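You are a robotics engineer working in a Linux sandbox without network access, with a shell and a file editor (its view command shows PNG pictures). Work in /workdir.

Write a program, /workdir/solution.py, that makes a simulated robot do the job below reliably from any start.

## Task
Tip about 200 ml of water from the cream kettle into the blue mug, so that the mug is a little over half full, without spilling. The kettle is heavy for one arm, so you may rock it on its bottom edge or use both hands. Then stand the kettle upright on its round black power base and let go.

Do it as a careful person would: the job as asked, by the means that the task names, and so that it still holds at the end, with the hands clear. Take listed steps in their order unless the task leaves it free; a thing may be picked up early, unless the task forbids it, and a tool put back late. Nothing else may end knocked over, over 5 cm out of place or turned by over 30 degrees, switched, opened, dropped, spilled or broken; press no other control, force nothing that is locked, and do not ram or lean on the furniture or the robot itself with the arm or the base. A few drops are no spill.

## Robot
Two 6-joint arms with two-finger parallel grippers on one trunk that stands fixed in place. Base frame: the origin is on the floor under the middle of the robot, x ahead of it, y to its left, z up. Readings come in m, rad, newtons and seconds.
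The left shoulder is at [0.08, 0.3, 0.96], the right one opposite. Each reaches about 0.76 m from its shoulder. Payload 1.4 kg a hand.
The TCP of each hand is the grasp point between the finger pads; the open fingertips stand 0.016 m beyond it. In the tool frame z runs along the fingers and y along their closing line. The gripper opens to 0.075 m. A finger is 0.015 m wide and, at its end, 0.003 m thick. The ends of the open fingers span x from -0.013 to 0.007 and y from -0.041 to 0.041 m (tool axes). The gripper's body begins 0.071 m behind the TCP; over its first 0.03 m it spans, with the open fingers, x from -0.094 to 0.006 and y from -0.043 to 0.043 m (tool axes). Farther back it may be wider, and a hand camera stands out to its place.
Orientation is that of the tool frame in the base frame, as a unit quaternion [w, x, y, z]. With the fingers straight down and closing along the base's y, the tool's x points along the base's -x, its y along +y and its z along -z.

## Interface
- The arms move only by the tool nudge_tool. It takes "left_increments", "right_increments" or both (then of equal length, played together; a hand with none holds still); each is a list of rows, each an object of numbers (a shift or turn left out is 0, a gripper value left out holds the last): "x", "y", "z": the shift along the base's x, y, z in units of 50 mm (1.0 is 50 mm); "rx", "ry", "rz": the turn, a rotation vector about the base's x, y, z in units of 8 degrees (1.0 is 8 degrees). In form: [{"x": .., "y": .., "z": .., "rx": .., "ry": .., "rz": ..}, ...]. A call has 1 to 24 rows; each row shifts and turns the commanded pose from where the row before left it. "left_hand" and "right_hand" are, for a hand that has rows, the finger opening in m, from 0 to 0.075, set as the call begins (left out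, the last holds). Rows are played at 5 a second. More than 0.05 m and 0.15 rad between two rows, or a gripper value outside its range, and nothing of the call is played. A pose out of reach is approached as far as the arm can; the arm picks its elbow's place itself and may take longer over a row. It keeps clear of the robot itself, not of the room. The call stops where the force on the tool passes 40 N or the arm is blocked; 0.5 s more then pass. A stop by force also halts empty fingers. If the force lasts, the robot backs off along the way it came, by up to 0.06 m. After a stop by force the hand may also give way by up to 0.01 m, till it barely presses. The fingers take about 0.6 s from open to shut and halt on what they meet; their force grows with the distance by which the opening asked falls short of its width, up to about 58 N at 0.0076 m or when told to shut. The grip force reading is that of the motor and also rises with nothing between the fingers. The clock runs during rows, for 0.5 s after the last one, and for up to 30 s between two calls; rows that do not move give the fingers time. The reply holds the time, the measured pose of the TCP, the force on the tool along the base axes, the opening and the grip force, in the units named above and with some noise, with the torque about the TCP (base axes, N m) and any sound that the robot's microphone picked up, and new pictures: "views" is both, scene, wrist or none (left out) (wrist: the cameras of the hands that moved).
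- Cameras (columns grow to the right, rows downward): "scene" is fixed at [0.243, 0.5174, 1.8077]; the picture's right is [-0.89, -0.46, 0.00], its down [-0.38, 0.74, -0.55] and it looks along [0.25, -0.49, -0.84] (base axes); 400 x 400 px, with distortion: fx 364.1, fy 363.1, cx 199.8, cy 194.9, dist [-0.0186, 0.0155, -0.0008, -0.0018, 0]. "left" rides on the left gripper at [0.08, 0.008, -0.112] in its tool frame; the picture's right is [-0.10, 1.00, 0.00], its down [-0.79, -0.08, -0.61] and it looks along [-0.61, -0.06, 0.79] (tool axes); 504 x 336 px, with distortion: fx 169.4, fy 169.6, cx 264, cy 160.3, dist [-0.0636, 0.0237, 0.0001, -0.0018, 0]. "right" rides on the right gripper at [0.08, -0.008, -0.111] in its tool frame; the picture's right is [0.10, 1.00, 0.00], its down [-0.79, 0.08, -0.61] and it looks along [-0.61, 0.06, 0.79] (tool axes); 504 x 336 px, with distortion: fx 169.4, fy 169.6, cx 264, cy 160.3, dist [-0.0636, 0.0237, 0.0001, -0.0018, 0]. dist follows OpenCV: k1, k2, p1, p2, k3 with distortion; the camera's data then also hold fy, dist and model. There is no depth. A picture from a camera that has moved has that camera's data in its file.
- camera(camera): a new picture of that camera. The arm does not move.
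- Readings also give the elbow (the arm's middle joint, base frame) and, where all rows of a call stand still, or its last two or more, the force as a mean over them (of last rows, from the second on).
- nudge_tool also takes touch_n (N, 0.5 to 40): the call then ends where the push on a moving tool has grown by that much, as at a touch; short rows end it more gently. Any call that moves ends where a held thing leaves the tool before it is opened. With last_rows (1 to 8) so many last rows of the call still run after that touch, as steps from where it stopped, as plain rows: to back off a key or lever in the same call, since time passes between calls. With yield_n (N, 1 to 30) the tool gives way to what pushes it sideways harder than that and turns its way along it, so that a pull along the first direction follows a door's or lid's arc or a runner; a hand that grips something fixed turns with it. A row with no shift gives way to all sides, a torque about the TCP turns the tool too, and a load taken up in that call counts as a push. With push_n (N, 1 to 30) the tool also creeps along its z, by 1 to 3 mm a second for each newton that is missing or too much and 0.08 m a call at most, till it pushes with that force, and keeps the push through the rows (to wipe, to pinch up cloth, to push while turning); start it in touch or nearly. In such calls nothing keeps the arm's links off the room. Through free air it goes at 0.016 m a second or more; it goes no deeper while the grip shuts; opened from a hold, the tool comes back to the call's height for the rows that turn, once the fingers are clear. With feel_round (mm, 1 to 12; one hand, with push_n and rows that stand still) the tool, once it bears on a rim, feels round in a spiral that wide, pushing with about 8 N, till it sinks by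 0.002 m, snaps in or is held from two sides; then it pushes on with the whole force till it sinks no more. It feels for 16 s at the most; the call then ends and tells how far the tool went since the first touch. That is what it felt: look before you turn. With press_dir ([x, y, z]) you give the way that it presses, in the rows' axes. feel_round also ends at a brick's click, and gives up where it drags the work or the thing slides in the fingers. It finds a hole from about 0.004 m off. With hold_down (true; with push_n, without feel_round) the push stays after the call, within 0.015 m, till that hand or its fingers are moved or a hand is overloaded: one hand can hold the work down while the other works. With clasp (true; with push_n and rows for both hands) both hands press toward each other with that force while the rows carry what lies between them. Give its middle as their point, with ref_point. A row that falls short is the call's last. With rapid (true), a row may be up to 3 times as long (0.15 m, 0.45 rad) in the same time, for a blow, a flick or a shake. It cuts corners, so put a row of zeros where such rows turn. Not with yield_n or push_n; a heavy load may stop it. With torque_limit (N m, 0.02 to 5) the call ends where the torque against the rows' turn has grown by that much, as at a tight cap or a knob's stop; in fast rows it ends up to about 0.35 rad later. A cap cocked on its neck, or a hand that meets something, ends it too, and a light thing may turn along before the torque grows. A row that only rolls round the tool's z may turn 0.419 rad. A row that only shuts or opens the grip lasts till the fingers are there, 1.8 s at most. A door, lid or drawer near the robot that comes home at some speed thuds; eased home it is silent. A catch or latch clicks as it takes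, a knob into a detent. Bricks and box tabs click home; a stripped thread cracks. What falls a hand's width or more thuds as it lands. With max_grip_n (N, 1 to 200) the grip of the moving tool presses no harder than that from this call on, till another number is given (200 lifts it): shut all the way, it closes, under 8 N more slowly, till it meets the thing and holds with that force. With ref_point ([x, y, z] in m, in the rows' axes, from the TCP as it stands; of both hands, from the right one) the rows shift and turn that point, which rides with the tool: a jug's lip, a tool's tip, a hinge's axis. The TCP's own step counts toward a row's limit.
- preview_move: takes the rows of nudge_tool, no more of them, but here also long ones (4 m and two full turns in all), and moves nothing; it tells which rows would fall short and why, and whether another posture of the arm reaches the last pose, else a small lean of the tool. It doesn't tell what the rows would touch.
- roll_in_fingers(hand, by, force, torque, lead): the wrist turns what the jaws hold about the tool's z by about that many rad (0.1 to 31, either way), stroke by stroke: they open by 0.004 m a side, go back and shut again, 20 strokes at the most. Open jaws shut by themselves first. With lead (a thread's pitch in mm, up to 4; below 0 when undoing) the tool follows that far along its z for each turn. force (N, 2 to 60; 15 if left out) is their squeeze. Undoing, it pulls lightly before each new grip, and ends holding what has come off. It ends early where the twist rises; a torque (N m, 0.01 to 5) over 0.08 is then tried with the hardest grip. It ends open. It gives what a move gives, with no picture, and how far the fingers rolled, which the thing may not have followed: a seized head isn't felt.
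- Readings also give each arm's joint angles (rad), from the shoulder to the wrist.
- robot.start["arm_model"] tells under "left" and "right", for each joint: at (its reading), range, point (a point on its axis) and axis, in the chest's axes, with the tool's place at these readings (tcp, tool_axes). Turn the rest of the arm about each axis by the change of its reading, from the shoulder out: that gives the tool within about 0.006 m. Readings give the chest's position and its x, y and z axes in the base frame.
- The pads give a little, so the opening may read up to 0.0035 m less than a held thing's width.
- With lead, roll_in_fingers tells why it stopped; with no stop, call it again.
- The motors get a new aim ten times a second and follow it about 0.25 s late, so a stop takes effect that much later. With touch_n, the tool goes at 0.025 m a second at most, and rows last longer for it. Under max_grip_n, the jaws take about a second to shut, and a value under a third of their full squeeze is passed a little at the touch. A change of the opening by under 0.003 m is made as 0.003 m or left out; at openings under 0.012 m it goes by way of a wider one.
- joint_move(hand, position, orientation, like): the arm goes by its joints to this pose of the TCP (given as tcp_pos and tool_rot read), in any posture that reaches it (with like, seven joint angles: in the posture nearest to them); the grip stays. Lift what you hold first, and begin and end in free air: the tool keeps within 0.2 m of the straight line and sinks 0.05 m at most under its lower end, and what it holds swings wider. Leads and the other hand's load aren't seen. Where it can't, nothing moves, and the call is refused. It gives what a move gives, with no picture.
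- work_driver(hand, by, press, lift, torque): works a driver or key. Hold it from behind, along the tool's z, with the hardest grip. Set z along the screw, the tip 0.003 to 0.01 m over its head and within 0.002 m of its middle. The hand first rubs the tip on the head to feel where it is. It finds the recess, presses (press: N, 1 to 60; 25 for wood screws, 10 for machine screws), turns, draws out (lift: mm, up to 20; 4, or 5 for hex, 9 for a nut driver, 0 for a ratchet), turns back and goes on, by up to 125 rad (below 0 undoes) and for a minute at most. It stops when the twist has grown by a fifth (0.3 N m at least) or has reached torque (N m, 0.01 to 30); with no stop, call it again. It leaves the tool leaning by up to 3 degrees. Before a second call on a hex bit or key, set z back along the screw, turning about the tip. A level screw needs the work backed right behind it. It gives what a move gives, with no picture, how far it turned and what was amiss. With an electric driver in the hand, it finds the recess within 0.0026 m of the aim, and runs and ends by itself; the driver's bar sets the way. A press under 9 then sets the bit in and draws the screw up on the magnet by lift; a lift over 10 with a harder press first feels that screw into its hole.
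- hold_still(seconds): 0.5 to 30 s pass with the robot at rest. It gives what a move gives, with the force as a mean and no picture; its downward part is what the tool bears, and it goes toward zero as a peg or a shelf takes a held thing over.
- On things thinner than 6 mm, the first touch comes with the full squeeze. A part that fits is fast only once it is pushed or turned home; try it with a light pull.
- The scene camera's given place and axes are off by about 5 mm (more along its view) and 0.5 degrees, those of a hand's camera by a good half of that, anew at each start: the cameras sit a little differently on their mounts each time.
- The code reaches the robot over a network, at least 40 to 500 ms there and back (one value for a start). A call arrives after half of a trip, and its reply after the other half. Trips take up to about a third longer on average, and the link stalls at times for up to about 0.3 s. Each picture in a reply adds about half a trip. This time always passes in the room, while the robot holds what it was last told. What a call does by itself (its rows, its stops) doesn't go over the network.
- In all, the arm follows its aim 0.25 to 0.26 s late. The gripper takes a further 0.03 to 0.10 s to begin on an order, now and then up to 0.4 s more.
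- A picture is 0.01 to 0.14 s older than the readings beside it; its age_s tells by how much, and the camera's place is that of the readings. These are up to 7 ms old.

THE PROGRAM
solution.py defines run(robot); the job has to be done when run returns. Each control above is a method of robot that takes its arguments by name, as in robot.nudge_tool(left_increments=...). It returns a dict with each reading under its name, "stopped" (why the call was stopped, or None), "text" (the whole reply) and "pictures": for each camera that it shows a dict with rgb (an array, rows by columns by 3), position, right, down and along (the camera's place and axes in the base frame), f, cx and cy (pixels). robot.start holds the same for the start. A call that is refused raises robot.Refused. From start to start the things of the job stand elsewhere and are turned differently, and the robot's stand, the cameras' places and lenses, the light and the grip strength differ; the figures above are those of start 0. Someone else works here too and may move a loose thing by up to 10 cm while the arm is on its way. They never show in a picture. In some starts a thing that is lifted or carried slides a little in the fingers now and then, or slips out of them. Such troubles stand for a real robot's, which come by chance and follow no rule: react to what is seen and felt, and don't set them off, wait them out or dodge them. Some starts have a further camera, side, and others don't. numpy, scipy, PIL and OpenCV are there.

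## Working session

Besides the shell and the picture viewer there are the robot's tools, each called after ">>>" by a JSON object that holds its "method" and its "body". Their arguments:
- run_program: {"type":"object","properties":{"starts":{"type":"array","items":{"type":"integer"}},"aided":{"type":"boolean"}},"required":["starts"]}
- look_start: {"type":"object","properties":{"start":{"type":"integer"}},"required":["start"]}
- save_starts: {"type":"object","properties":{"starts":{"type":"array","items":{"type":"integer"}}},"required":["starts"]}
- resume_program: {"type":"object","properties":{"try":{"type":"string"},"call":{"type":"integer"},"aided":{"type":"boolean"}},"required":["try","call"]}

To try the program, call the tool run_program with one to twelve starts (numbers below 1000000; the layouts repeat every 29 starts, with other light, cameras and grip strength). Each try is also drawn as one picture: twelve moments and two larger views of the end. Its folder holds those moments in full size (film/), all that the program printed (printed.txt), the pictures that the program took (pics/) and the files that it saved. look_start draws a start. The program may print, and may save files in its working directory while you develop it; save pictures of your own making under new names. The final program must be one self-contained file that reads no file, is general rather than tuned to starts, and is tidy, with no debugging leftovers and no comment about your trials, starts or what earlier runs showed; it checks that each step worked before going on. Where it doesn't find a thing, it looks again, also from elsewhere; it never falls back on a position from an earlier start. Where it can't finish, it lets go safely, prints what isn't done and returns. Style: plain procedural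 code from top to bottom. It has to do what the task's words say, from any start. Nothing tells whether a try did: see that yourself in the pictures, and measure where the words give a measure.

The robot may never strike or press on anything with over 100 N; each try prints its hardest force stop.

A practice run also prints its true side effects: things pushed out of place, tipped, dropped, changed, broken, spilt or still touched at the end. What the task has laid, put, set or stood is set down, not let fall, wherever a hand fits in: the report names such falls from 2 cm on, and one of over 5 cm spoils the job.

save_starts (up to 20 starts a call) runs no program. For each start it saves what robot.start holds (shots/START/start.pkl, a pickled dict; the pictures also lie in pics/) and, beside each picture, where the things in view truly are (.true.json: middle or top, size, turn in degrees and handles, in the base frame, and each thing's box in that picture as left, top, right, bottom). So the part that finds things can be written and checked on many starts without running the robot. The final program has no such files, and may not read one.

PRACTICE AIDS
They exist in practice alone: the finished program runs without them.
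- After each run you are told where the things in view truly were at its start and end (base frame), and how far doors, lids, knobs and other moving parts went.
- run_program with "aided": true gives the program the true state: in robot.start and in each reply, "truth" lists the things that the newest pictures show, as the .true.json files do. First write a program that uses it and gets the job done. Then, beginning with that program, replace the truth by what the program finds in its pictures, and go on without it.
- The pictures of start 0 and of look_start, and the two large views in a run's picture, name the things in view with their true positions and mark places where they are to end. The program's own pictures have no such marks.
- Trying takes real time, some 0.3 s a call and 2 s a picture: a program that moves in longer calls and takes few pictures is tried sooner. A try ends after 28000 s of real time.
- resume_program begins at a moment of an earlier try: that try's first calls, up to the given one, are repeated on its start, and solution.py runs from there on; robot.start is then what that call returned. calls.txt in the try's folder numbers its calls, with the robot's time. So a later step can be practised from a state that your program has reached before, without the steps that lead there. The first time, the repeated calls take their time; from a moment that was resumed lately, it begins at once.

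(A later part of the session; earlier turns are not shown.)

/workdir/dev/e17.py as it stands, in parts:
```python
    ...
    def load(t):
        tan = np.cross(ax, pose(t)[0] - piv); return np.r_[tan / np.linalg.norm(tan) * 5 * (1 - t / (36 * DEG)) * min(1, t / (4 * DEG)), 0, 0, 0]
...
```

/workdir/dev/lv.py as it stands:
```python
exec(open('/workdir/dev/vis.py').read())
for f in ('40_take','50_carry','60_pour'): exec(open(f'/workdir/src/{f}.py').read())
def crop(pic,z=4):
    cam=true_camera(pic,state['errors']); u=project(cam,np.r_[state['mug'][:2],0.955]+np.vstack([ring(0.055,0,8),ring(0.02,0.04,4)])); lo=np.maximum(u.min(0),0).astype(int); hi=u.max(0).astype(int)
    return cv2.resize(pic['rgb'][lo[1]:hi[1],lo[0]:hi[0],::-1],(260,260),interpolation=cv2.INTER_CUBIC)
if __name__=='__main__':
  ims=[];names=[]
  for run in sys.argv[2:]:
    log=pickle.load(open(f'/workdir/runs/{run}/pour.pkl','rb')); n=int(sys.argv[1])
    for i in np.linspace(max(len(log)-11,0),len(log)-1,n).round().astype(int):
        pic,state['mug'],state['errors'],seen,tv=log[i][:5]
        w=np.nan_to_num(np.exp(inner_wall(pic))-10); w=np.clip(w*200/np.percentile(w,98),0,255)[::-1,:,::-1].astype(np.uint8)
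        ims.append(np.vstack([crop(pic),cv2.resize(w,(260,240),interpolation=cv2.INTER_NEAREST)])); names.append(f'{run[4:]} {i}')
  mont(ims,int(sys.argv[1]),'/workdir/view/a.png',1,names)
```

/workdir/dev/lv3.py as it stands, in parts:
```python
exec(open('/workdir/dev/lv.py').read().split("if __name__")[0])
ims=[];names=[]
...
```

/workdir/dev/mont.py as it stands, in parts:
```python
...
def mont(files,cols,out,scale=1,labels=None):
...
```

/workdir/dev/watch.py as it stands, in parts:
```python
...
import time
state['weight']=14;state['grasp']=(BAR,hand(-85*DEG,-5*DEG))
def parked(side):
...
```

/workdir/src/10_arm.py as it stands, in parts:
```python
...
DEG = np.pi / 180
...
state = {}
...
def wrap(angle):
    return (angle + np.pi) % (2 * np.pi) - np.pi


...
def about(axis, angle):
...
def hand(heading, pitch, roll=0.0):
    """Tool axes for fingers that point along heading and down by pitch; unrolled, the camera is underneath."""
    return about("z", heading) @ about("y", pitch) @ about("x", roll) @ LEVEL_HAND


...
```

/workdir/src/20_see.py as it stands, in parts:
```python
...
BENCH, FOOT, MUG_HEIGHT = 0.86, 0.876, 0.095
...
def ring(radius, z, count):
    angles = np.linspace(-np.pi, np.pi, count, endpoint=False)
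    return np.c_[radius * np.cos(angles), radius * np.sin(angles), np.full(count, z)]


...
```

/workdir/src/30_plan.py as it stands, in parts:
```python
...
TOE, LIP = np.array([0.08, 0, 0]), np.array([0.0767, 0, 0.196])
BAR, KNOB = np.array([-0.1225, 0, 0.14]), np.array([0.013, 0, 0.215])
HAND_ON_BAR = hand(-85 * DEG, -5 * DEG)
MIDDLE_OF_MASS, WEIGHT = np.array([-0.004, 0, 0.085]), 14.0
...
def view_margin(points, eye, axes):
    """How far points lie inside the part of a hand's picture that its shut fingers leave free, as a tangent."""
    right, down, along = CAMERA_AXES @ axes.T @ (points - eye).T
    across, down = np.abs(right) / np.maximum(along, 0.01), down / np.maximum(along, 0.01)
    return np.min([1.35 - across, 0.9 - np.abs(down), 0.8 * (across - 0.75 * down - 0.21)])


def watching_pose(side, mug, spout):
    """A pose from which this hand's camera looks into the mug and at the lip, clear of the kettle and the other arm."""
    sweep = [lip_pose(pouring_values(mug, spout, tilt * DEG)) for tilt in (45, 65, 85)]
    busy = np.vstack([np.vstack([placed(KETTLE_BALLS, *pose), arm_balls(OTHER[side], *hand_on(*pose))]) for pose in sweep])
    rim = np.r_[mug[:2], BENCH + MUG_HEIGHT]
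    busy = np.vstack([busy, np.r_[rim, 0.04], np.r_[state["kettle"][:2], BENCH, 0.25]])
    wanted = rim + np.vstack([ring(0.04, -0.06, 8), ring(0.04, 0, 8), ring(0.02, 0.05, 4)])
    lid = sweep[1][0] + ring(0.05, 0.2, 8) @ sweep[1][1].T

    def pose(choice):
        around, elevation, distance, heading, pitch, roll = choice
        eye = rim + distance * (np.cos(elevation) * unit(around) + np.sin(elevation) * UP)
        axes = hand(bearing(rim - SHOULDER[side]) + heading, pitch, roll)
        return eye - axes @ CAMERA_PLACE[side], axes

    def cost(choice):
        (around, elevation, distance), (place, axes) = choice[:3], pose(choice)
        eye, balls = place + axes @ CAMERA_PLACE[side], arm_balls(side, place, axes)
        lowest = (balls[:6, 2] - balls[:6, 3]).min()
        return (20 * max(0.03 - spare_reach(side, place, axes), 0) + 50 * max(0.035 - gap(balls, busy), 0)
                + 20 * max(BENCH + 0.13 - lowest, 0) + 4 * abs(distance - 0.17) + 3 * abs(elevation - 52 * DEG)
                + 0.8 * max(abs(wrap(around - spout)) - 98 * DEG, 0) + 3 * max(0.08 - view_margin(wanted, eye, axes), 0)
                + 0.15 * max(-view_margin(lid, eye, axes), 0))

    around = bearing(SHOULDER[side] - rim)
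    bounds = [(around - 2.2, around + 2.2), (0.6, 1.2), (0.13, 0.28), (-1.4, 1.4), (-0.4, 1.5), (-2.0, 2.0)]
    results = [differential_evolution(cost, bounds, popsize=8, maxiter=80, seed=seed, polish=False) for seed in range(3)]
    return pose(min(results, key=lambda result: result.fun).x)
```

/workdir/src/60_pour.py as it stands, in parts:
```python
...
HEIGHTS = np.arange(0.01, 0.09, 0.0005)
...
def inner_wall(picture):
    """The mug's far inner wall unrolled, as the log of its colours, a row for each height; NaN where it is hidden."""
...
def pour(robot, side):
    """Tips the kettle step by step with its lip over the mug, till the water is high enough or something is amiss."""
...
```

View /workdir/view/a.png

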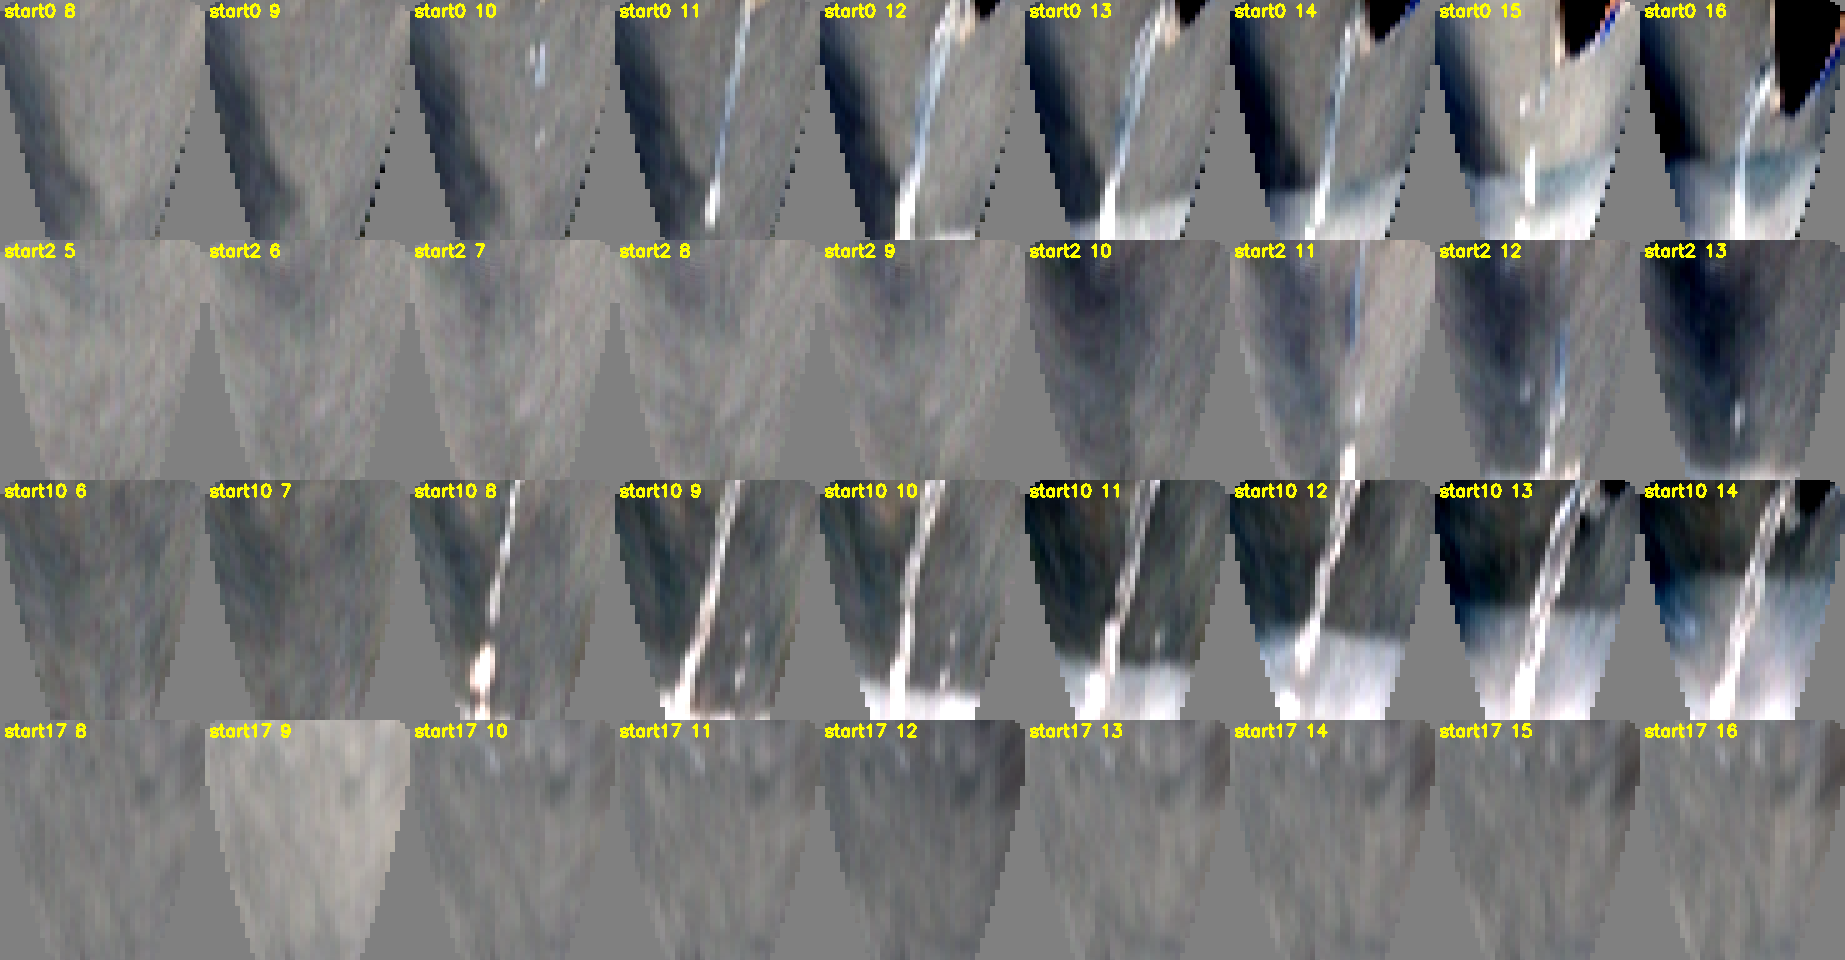

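```bash
cd /workdir && grep -h "^pour" runs/059_start0/log.txt runs/059_start2/log.txt runs/059_start10/log.txt | cut -c1-120; cat > dev/lv4.py <<'E'
exec(open('/workdir/dev/lv.py').read().split("if __name__")[0])
import warnings; warnings.simplefilter('ignore')
def walls(run):
    log=pickle.load(open(f'/workdir/runs/{run}/pour.pkl','rb')); W=[]
    for e in log:
        pic,state['mug'],state['errors']=e[:3]
        W.append(inner_wall(pic))
    return np.array(W),log
ims=[];names=[]
for run in sys.argv[2:]:
    W,log=walls(run); dry=W[2]; n=int(sys.argv[1])
    row=[[],[]]
    for i in range(len(W)-n,len(W)):
        d=W[i]-dry; d=d-np.nanmedian(d[100:],axis=(0,1))
        B=d.mean(2); C=d[...,2]-d[...,0]
        im=np.hstack([np.nan_to_num(B)*300,np.nan_to_num(C)*900])
        ims.append(cv2.resize(np.clip(128+im,0,255)[::-1].astype(np.uint8),(328,240),interpolation=cv2.INTER_NEAREST)[...,None].repeat(3,2)); names.append(f'{run} {i}')
mont(ims,n,'/workdir/view/a.png',1,names)
E
python dev/lv4.py 5 059_start0 059_start2 059_start10 058_start10
```

```text
pour #79 t50.0 seen47.4 lip[-5 -3 247] lev-1.0 w22.9 true[-11 -9 237]
pour #82 t55.0 seen53.9 lip[-9 -1 203] lev-1.0 w22.9 true[-15 -6 194]
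pour #85 t60.0 seen60.4 lip[-16 1 184] lev25.5 w22.9 true[-21 -3 175]
pour #88 t61.3 seen60.7 lip[-11 2 184] lev25.0 w22.9 true[-16 -3 176]
pour #91 t62.6 seen61.9 lip[-11 -1 182] lev26.5 w22.9 true[-17 -6 174]
pour #94 t63.9 seen64.0 lip[-14 -1 175] lev26.0 w22.9 true[-19 -5 167]
pour #97 t65.2 seen65.6 lip[-21 0 168] lev24.5 w22.9 true[-21 -5 160]
pour #100 t66.5 seen66.8 lip[-14 -0 166] lev26.0 w22.9 true[-15 -5 158]
pour #103 t67.8 seen66.0 lip[-12 -1 166] lev25.0 w22.9 true[-15 -6 147]
pour #106 t69.1 seen67.4 lip[-13 1 162] lev23.0 w22.9 true[-15 -7 144]
pour #109 t70.4 seen69.7 lip[-16 2 156] lev23.0 w22.9 true[-17 -5 139]
pour #112 t71.7 seen71.2 lip[-18 2 151] lev26.0 w22.9 true[-18 -5 134]
pour #115 t73.0 seen73.0 lip[-18 -0 146] lev-1.0 w22.9 true[-19 -7 129]
pour #118 t74.3 seen74.3 lip[-19 1 143] lev-1.0 w22.9 true[-19 -6 128]
pour #121 t75.6 seen75.1 lip[-16 1 143] lev-1.0 w22.9 true[-15 -7 128]
pour #124 t76.1 seen74.7 lip[-13 -1 143] lev-1.0 w22.9 true[-12 -9 128]
pour #127 t76.6 seen76.3 lip[-17 1 129] lev-1.0 w22.9 true[-16 -9 115]
pour #202 t50.0 seen47.2 lip[-3 -3 247] lev-1.0 w23.0 true[-8 -27 236]
pour #206 t55.0 seen54.5 lip[-12 -7 200] lev-1.0 w23.0 true[-13 -11 195]
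pour #210 t55.0 seen56.8 lip[-16 -4 188] lev-1.0 w23.0 true[-16 -3 186]
pour #214 t60.0 seen60.4 lip[-16 -2 188] lev-1.0 w22.7 true[-16 -3 192]
pour #218 t62.0 seen61.0 lip[-12 -1 185] lev-1.0 w22.7 true[-11 -0 185]
pour #222 t64.0 seen64.4 lip[-15 -1 174] lev-1.0 w22.7 true[-15 -1 174]
pour #226 t66.0 seen66.4 lip[-13 -1 168] lev-1.0 w22.7 true[-13 -1 169]
pour #230 t68.0 seen67.9 lip[-12 -1 163] lev22.5 w22.7 true[-12 -2 164]
pour #234 t69.3 seen69.1 lip[-12 -3 161] lev-1.0 w23.0 true[-12 5 160]
pour #238 t70.6 seen70.0 lip[-12 3 156] lev-1.0 w23.0 true[-11 6 157]
pour #242 t71.9 seen69.6 lip[-8 1 158] lev-1.0 w23.0 true[-7 1 159]
pour #246 t72.7 seen72.1 lip[-16 2 139] lev-1.0 w23.0 true[-16 2 139]
pour #250 t73.2 seen73.6 lip[-15 1 142] lev-1.0 w23.0 true[-14 1 144]
pour #254 t73.7 seen73.5 lip[-14 1 143] lev-1.0 w23.0 true[-13 1 144]
pour #104 t50.0 seen48.6 lip[-12 -0 244] lev-1.0 w23.0 true[-17 -4 238]
pour #108 t55.0 seen54.6 lip[-11 -2 195] lev-1.0 w23.0 true[-11 -3 196]
pour #112 t60.0 seen59.9 lip[-13 -2 186] lev-1.0 w23.0 true[-15 -3 186]
pour #116 t62.0 seen62.2 lip[-14 -1 179] lev-1.0 w23.0 true[-15 -2 181]
pour #120 t64.0 seen64.3 lip[-15 -1 172] lev-1.0 w23.0 true[-15 -2 172]
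pour #124 t66.0 seen65.6 lip[-12 0 170] lev-1.0 w23.0 true[-14 -1 169]
pour #128 t68.0 seen67.7 lip[-13 -1 163] lev-1.0 w23.0 true[-14 -1 162]
pour #132 t70.0 seen69.2 lip[-11 -0 158] lev-1.0 w23.0 true[-13 -1 158]
pour #136 t72.0 seen71.8 lip[-13 -1 150] lev12.5 w23.0 true[-14 -1 150]
pour #140 t73.3 seen72.9 lip[-13 -2 146] lev12.5 w23.0 true[-15 -3 146]
pour #144 t74.6 seen73.9 lip[-12 -1 143] lev18.5 w23.0 true[-14 -1 143]
pour #148 t75.9 seen75.5 lip[-13 -0 139] lev28.0 w23.0 true[-15 -2 139]
pour #152 t77.2 seen76.3 lip[-13 -2 138] lev37.0 w23.0 true[-14 -3 139]
pour #156 t78.5 seen78.1 lip[-17 -2 125] lev46.5 w23.0 true[-18 -3 126]
pour #160 t79.5 seen78.3 lip[-15 -3 126] lev57.5 w23.0 true[-17 -6 126]Traceback (most recent call last):
  File "/workdir/dev/lv4.py", line 11, in <module>
    W,log=walls(run); dry=W[2]; n=int(sys.argv[1])
                          ~^^^
IndexError: index 2 is out of bounds for axis 0 with size 1
```

View /workdir/view/a.png

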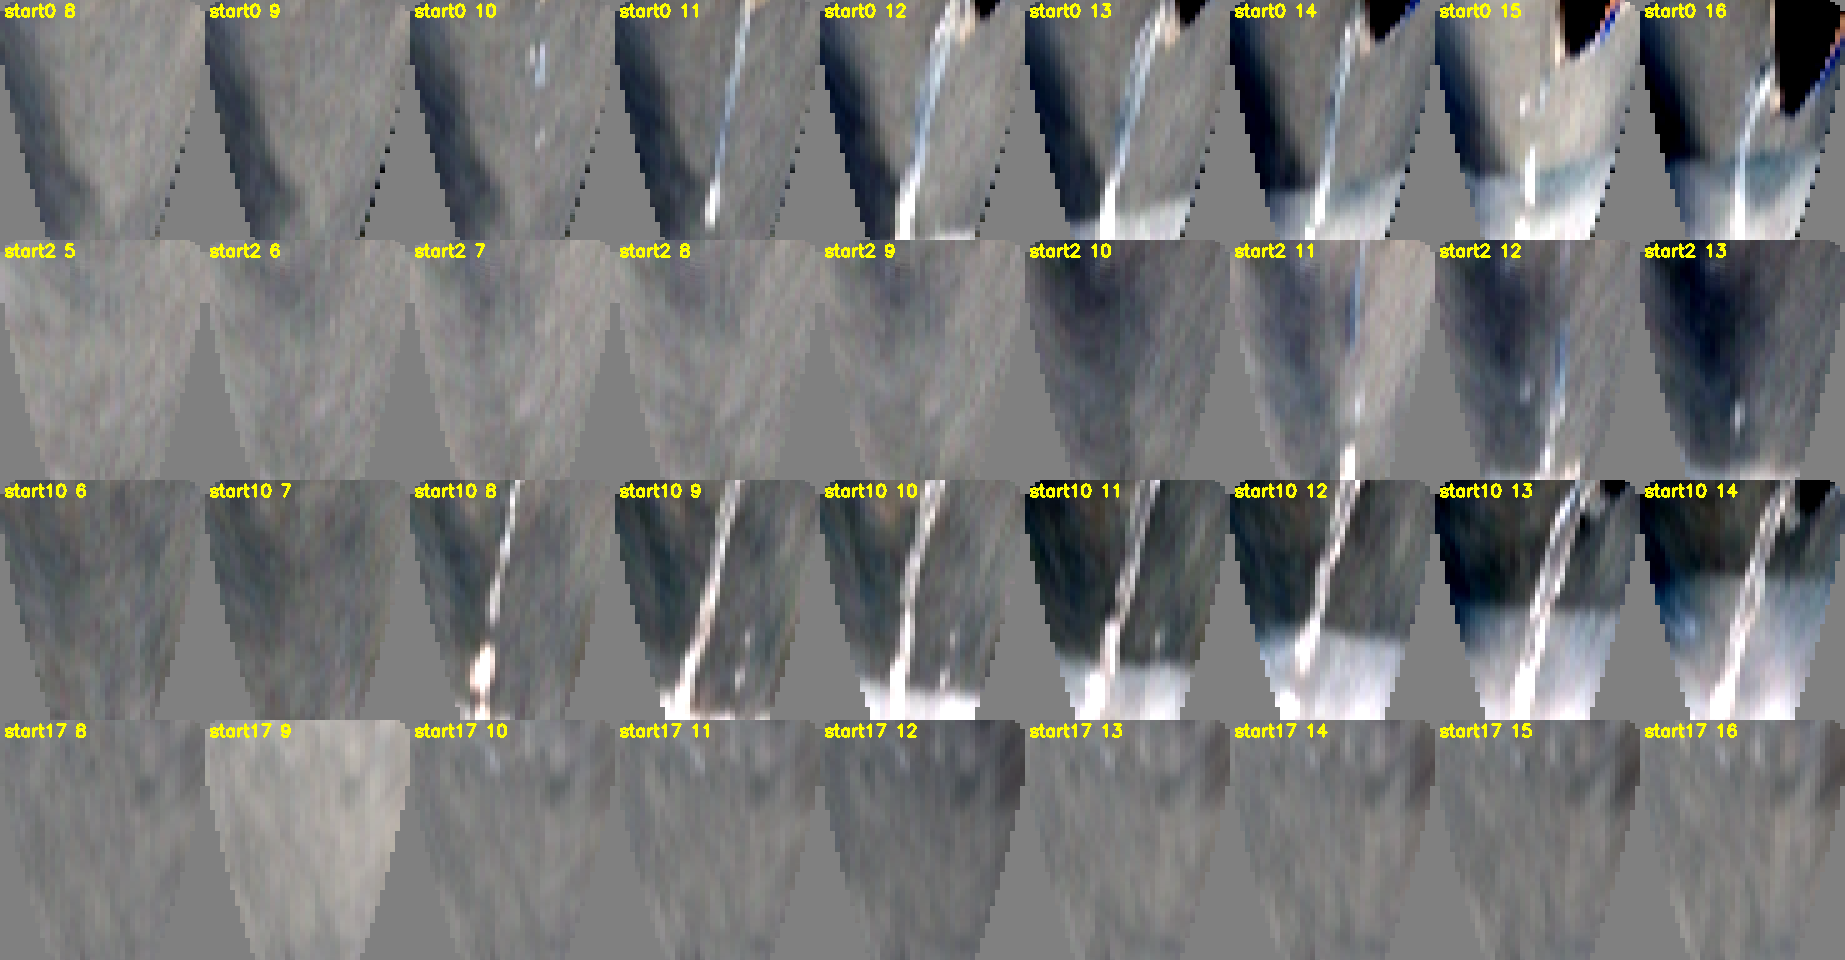

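```bash
cd /workdir && python dev/lv4.py 5 059_start0 059_start2 059_start10 056_start10
```

```text
(no output)
```

View /workdir/view/a.png

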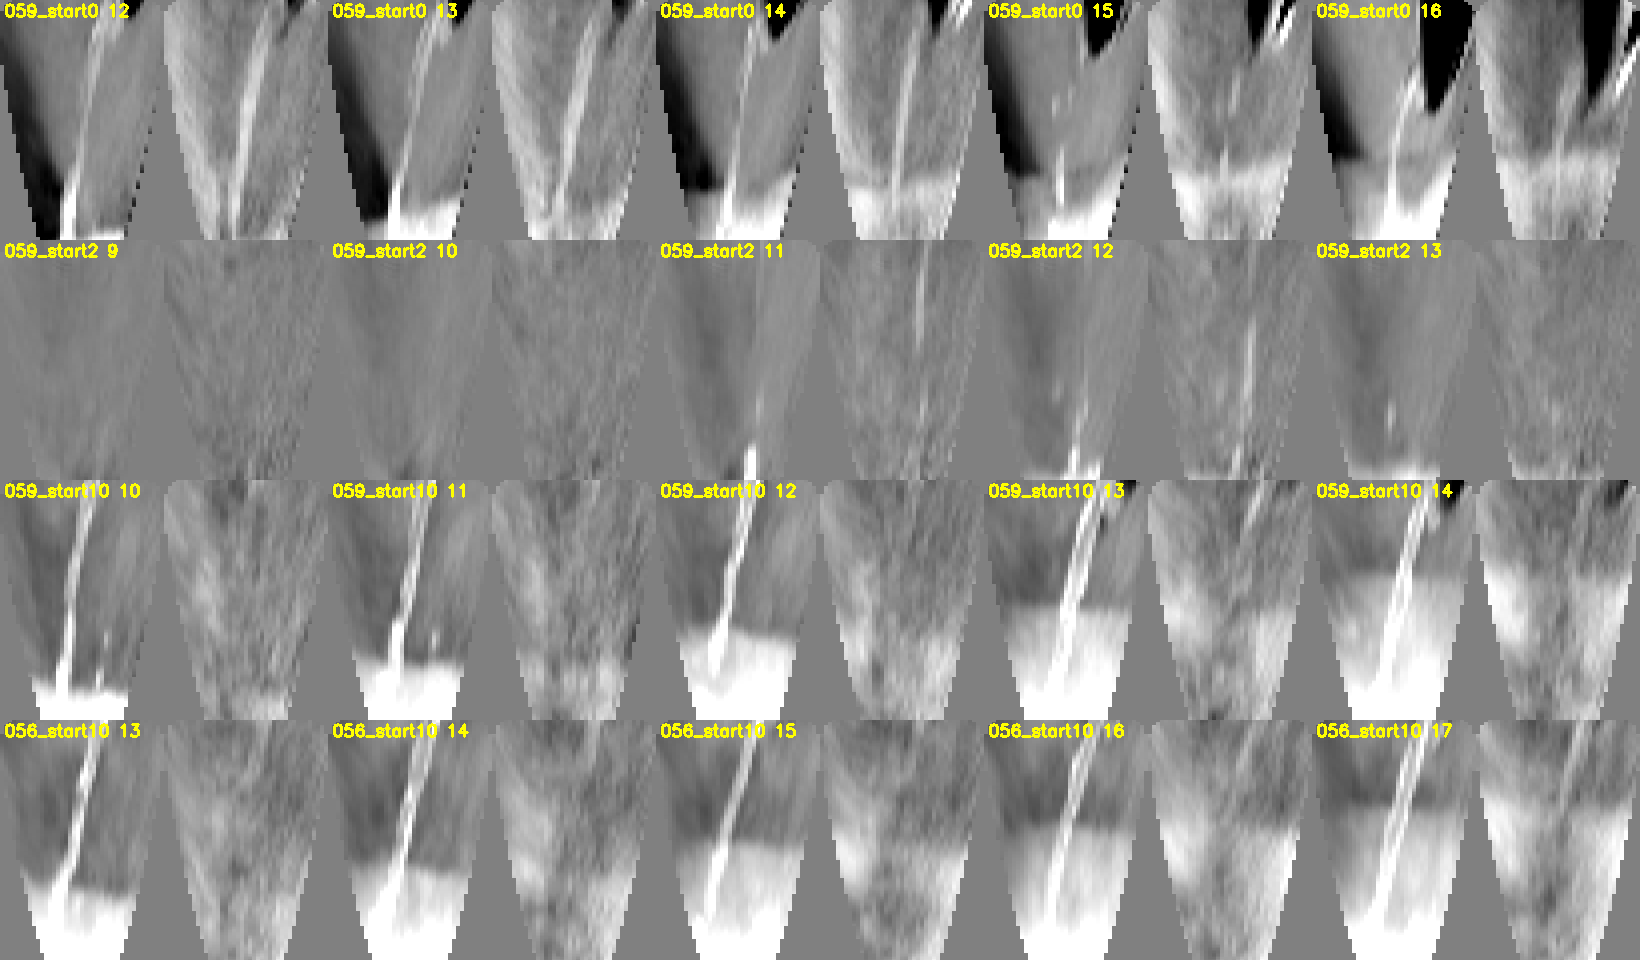

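```bash
cd /workdir && cat > dev/lv5.py <<'E'
exec(open('/workdir/dev/lv.py').read().split("if __name__")[0])
import warnings; warnings.simplefilter('ignore')
def profile(change,KC=2.5,KB=1.0):
    steps = change[:-10] - change[10:]
    steps = steps - median_filter(np.nan_to_num(steps), (51, 1, 1))
    strength = cv2.blur(np.nan_to_num(KC * (steps[..., 2] - steps[..., 0]) + KB*np.abs(steps.mean(2))), (3, 3))
    strength = np.ma.array(strength, mask=np.isnan(steps[..., 0]))
    rows = np.arange(len(steps))[:, None, None] + np.round(np.linspace(-8, 8, 9)[:, None] * np.linspace(-1, 1, steps.shape[1])).astype(int)
    lines = strength[np.clip(rows, 0, len(steps) - 1), np.arange(steps.shape[1])]
    return (np.ma.median(lines, 2) * (lines.count(2) > 12)).filled(0).max(1)
for run in sys.argv[1:]:
    log=pickle.load(open(f'/workdir/runs/{run}/pour.pkl','rb')); W=[]
    for e in log:
        pic,state['mug'],state['errors']=e[:3]; W.append(inner_wall(pic))
    out=[]
    for i in range(3,len(W)):
        p=profile(W[i]-W[2]); h=HEIGHTS[5:-5]; p=p*(h<0.075); k=np.argmax(p); q=p*(abs(h-h[k])>0.006); j=np.argmax(q)
        out.append(f"{h[k]*1000:.0f}:{p[k]:.2f}({h[j]*1000:.0f}:{q[j]:.2f})")
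    print(run,' '.join(out))
E
python dev/lv5.py 059_start0 059_start2 059_start10 056_start10 059_start17
```

```text
059_start0 24:0.04(48:0.02) 16:0.04(25:0.03) 23:0.04(16:0.04) 15:0.05(34:0.03) 16:0.04(25:0.04) 13:0.05(32:0.05) 14:0.05(25:0.04) 25:0.05(31:0.04) 13:0.05(30:0.05) 13:0.25(25:0.07) 19:0.20(25:0.06) 29:0.20(35:0.09) 34:0.18(13:0.10) 38:0.22(13:0.09)
059_start2 21:0.03(14:0.02) 32:0.02(15:0.02) 24:0.03(15:0.02) 14:0.03(22:0.03) 20:0.03(13:0.03) 23:0.03(35:0.03) 15:0.03(22:0.02) 23:0.03(13:0.03) 13:0.04(24:0.03) 13:0.28(34:0.03) 13:0.23(24:0.03)
059_start10 16:0.03(37:0.03) 13:0.04(72:0.03) 13:0.06(32:0.03) 25:0.05(13:0.05) 26:0.03(66:0.03) 13:0.15(25:0.06) 13:0.34(29:0.09) 20:0.28(27:0.07) 28:0.29(13:0.06) 39:0.24(33:0.07) 47:0.21(41:0.08) 59:0.16(24:0.08)
056_start10 21:0.04(27:0.02) 24:0.04(75:0.03) 23:0.04(13:0.03) 46:0.03(13:0.03) 19:0.05(32:0.04) 21:0.06(13:0.05) 13:0.09(25:0.05) 15:0.42(29:0.10) 22:0.31(13:0.09) 27:0.24(21:0.11) 34:0.18(28:0.08) 40:0.21(34:0.08) 48:0.21(21:0.06) 54:0.16(14:0.09) 62:0.17(56:0.09)
059_start17 15:0.02(27:0.02) 28:0.02(13:0.02) 13:0.03(28:0.03) 28:0.02(15:0.02) 14:0.03(26:0.02) 20:0.02(14:0.02) 13:0.03(65:0.02) 14:0.03(63:0.02) 20:0.03(27:0.02) 15:0.04(21:0.03) 13:0.04(20:0.02) 21:0.03(13:0.02) 75:0.03(28:0.02) 13:0.03(27:0.02)
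```

```bash
cd /workdir && python - <<'E'
import re
p='src/30_plan.py'; s=open(p).read()
s=s.replace("BAR, KNOB = np.array([-0.1225, 0, 0.14])","BAR, KNOB = np.array([-0.1235, 0, 0.13])")
s=s.replace("HAND_ON_BAR = hand(-85 * DEG, -5 * DEG)",'HAND_ON_BAR = about("y", 3.1 * DEG) @ hand(-85 * DEG, -5 * DEG)')
s=s.replace("""    wanted = rim + np.vstack([ring(0.04, -0.06, 8), ring(0.04, 0, 8), ring(0.02, 0.05, 4)])
    lid = sweep[1][0] + ring(0.05, 0.2, 8) @ sweep[1][1].T
""","""    wanted = rim + np.vstack([ring(0.04, -0.08, 8), ring(0.04, 0, 8), ring(0.02, 0.05, 4)])
    lid = sweep[1][0] + ring(0.06, 0.2, 8) @ sweep[1][1].T
""")
s=s.replace("""+ 20 * max(BENCH + 0.13 - lowest, 0) + 4 * abs(distance - 0.17) + 3 * abs(elevation - 52 * DEG)
                + 0.8 * max(abs(wrap(around - spout)) - 98 * DEG, 0) + 3 * max(0.08 - view_margin(wanted, eye, axes), 0)
                + 0.15 * max(-view_margin(lid, eye, axes), 0))""","""+ 20 * max(BENCH + 0.13 - lowest, 0) + 3 * abs(distance - 0.18) + 2 * abs(elevation - 50 * DEG)
                + 0.8 * max(abs(wrap(around - spout)) - 98 * DEG, 0) + 3 * max(0.15 - view_margin(wanted, eye, axes), 0)
                + max(0.05 - view_margin(lid, eye, axes), 0))""")
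s=s.replace("(0.13, 0.28)","(0.15, 0.3)")
open(p,'w').write(s)
E
sed -i "s/state\['grasp'\]=(BAR,hand(-85\*DEG,-5\*DEG))/state['grasp']=(BAR,HAND_ON_BAR)/" dev/watch.py
(python dev/watch.py 0 1 2 3 4 5 6 7 8 9 10 11 12 13 14 > /tmp/w1 & python dev/watch.py 15 16 17 18 19 20 21 22 23 24 25 26 27 28 > /tmp/w2; wait); cat /tmp/w1 /tmp/w2
```

```text
0 left sp-15 c75 d0.284 el50 ar-98 q[ 0 36 54 74 79 30] gap36 path45 low0.23 met315 vm0.11 vl0.05 t5.7
1 left sp-22 c76 d0.284 el50 ar-98 q[-10  24  72  80  80  18] gap36 path45 low0.22 met360 vm0.13 vl0.05 t5.3
2 left sp-20 c77 d0.281 el50 ar-101 q[-6 27 59 79 71 14] gap35 path43 low0.24 met344 vm0.10 vl0.05 t5.6
3 left sp-25 c77 d0.282 el50 ar-60 q[ 11  18  56  79  13 -60] gap35 path18 low0.22 met354 vm0.13 vl0.06 t7.3
4 left sp-12 c78 d0.289 el50 ar-104 q[-1 39 53 55 80 51] gap35 path44 low0.22 met261 vm0.12 vl0.05 t7.9
5 left sp-15 c85 d0.291 el50 ar-106 q[-8 38 53 63 80 43] gap35 path44 low0.22 met290 vm0.16 vl0.05 t7.2
6 left sp14 c103 d0.283 el50 ar-99 q[ 32  47  57  -3  80 104] gap36 path45 low0.20 met121 vm0.11 vl0.05 t7.5
7 left sp-11 c73 d0.283 el50 ar-98 q[ 6 38 53 61 80 43] gap35 path45 low0.22 met284 vm0.11 vl0.05 t5.7
8 left sp-16 c77 d0.285 el50 ar-100 q[-4 37 53 75 80 30] gap35 path44 low0.22 met326 vm0.12 vl0.05 t5.2
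9 left sp-17 c93 d0.292 el50 ar-108 q[-12  37  53  67  80  39] gap35 path42 low0.23 met311 vm0.15 vl0.05 t7.8
10 left sp4 c64 d0.283 el50 ar-100 q[ 21  41  66  -3  80 101] gap35 path45 low0.20 met105 vm0.11 vl0.05 t7.2
11 left sp22 c66 d0.297 el50 ar-119 q[ 32  48  53  -5  67 109] gap35 path38 low0.22 met146 vm0.11 vl0.05 t7.5
12 left sp-15 c101 d0.294 el50 ar-109 q[-10  39  54  52  80  54] gap35 path42 low0.22 met284 vm0.17 vl0.05 t6.7
13 left sp16 c66 d0.287 el50 ar-103 q[ 30  49  53  -3  78 106] gap37 path46 low0.21 met112 vm0.11 vl0.05 t4.8
14 left sp10 c73 d0.284 el50 ar-100 q[ 26  41  65  -3  80 101] gap35 path45 low0.21 met117 vm0.12 vl0.05 t5.8
15 left sp7 c72 d0.285 el50 ar-100 q[24 43 53 29 80 75] gap35 path45 low0.21 met119 vm0.12 vl0.05 t6.1
16 left sp-15 c86 d0.296 el50 ar-106 q[-9 38 54 65 80 45] gap35 path47 low0.22 met291 vm0.25 vl0.05 t6.0
17 right sp65 c73 d0.272 el50 ar52 q[ -14   24   97  -24  -66 -109] gap35 path51 low0.20 met292 vm0.11 vl0.05 t6.0
18 left sp11 c72 d0.286 el50 ar-102 q[ 26  45  57   2  80 100] gap36 path46 low0.21 met108 vm0.13 vl0.05 t6.2
19 left sp-14 c103 d0.295 el50 ar-113 q[-14  36  54  67  80  38] gap35 path39 low0.23 met321 vm0.12 vl0.05 t7.2
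20 left sp5 c63 d0.284 el50 ar-100 q[ 22  45  59   0  80 101] gap36 path45 low0.21 met108 vm0.11 vl0.05 t6.9
21 right sp70 c68 d0.275 el50 ar52 q[-16  15  82  33 -58 -52] gap35 path46 low0.24 met332 vm0.15 vl0.05 t6.2
22 left sp-20 c83 d0.298 el50 ar-70 q[  9  21  53  66  10 -62] gap35 path12 low0.24 met304 vm0.14 vl0.05 t5.3
23 right sp69 c75 d0.273 el50 ar53 q[-13  23  68  43 -59 -43] gap35 path44 low0.24 met327 vm0.11 vl0.05 t6.0
24 left sp-9 c114 d0.298 el50 ar-115 q[-10  41  53  35  80  72] gap35 path40 low0.22 met261 vm0.18 vl0.05 t5.5
25 left sp-12 c81 d0.290 el50 ar-105 q[-3 39 53 52 80 53] gap35 path44 low0.22 met261 vm0.13 vl0.05 t6.2
26 left sp6 c67 d0.285 el50 ar-102 q[20 47 53  6 80 98] gap35 path45 low0.21 met83 vm0.11 vl0.05 t6.9
27 right sp75 c75 d0.273 el50 ar34 q[ -6  28  70  58 -75 -40] gap35 path58 low0.21 met367 vm0.24 vl0.05 t7.2
28 left sp-20 c83 d0.299 el50 ar-69 q[  9  21  53  65  11 -64] gap35 path12 low0.24 met300 vm0.13 vl0.06 t5.1
```

```bash
cd /workdir && cat dev/t9.py dev/t4.py; grep -h "stopped" runs/0[45]*/printed.txt | sort | uniq -c | cut -c1-220; sed -n 1,12p runs/059_start2/calls.txt | cut -c1-200
```

```text
exec(open('/workdir/dev/rep.py').read())
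rows=[]
for d in sorted(glob.glob('/workdir/runs/0[3-9]*/states.pkl')):
    run=d.split('/')[-2]
    try: S=pickle.load(open(d,'rb'))
    except Exception: continue
    prev={}
    for k in sorted(S):
        try: state.update(pickle.loads(S[k]))
        except Exception: continue
        r=state['reply']
        for side in ('left','right'):
            if side+'_tcp_pos' not in r or 'told' not in state.get(side,{}): continue
            p,R=measured(side); tp,tR=state[side]['told']; lag=tp-p; ang=turn_of(tR@R.T); a=prev.get(side)
            if a and a[0]!=r['clock'] and np.linalg.norm(tp-a[3])>1e-6 and np.linalg.norm(lag)>0.066 and (not r['stopped'] or 'blocked' in r['stopped']):
                rows.append((bool(r['stopped']),np.linalg.norm(lag),f"{run} {k} lag{np.linalg.norm(a[1])*1000:.0f}>{np.linalg.norm(lag)*1000:.0f} ang{np.linalg.norm(a[2])/DEG:.0f}>{np.linalg.norm(ang)/DEG:.1f} cmd{np.linalg.norm(tp-a[3])*1000:.0f} mv{np.linalg.norm(p-a[4])*1000:.0f} F{fmt(r[side+'_force'],0)} z{p[2]:.2f} r{flat(p-SHOULDER[side]):.2f} {(r['stopped'] or '')[11:18]}"))
            prev[side]=(r['clock'],lag,ang,tp,p)
rows.sort(key=lambda x:(x[0],-x[1]))
ok=[r for r in rows if not r[0]]; print(len(ok)); 
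for r in [x for x in ok if float(x[2].split(' r')[-1][:4])>0.55][:22]+[x for x in ok if float(x[2].split(' r')[-1][:4])<=0.55][:6]: print(r[2])
print()
for r in rows:
    if r[0]: print(r[2])
exec(open('/workdir/dev/rep.py').read())
run=sys.argv[1]; side=sys.argv[2]; last=None
for k in range(int(sys.argv[3]),int(sys.argv[4])+1):
    restore(run,k); r=state['reply']
    if r['clock']==last: continue
    last=r['clock']; tp=true_pose() if TRUTH else None; q=read_joints(side); told=joints_for(side,*state[side]['told'])[0]
    print(k,r['clock'],'q',fmt(q/DEG),'told-q',fmt((told-q)/DEG),'lag',fmt((state[side]['told'][0]-measured(side)[0])*1000,0),'F',fmt(r[side+'_force'],0),'M',fmt(r[side+'_moment']),f"w{grip_width(side)*1000:.1f}",(r['stopped'] or '')[:45])
    if tp and 'kettle base' in truth(): print('      true',fmt(angles(tp[1])),'toe',fmt((tp[0]+tp[1]@TOE-np.r_[truth()['kettle base']['centre'][:2],FOOT])@about('z',angles(tp[1])[0]*DEG)*1000,0),'held',fmt(angles(held_kettle(side)[1])),'base',truth()['kettle base']['centre'][:2])
      1 The left arm was stopped: stopped in row 10 (left hand): the arm was blocked; the commanded pose is now the measured
      1 The left arm was stopped: stopped in row 10 (left hand): the force on the tool passed its limit at 40 N (the reading
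      1 The left arm was stopped: stopped in row 11 (left hand): the arm was blocked; the commanded pose is now the measured
      1 The left arm was stopped: stopped in row 11 (left hand): the force on the tool passed its limit at 40 N (the reading
      1 The left arm was stopped: stopped in row 12 (left hand): the force on the tool passed its limit at 40 N (the reading
      2 The left arm was stopped: stopped in row 14 (left hand): the arm was blocked; the commanded pose is now the measured
      2 The left arm was stopped: stopped in row 22 (left hand): the arm was blocked; the commanded pose is now the measured
      1 The left arm was stopped: stopped in row 6 (left hand): the arm was blocked; the commanded pose is now the measured 
      1 The left arm was stopped: stopped in row 8 (left hand): the arm was blocked; the commanded pose is now the measured 
      1 The left arm was stopped: stopped in row 8 (left hand): the force on the tool passed its limit at 40 N (the readings
      1 The left arm was stopped: stopped in row 9 (left hand): the arm was blocked; the commanded pose is now the measured 
      1 The left arm was stopped: stopped in row 9 (left hand): the held thing left the tool; the commanded pose is now the 
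      1 The right arm was stopped: stopped in row 6 (right hand): the held thing left the tool; the commanded pose is now the
1 2.2 s nudge_tool
2 5.1 s nudge_tool
3 5.2 s camera
4 7.6 s nudge_tool
5 11.1 s nudge_tool
6 11.2 s camera
7 11.5 s camera
8 16.5 s nudge_tool
9 16.6 s camera
10 17.3 s camera
11 20.6 s nudge_tool
12 20.7 s camera
```

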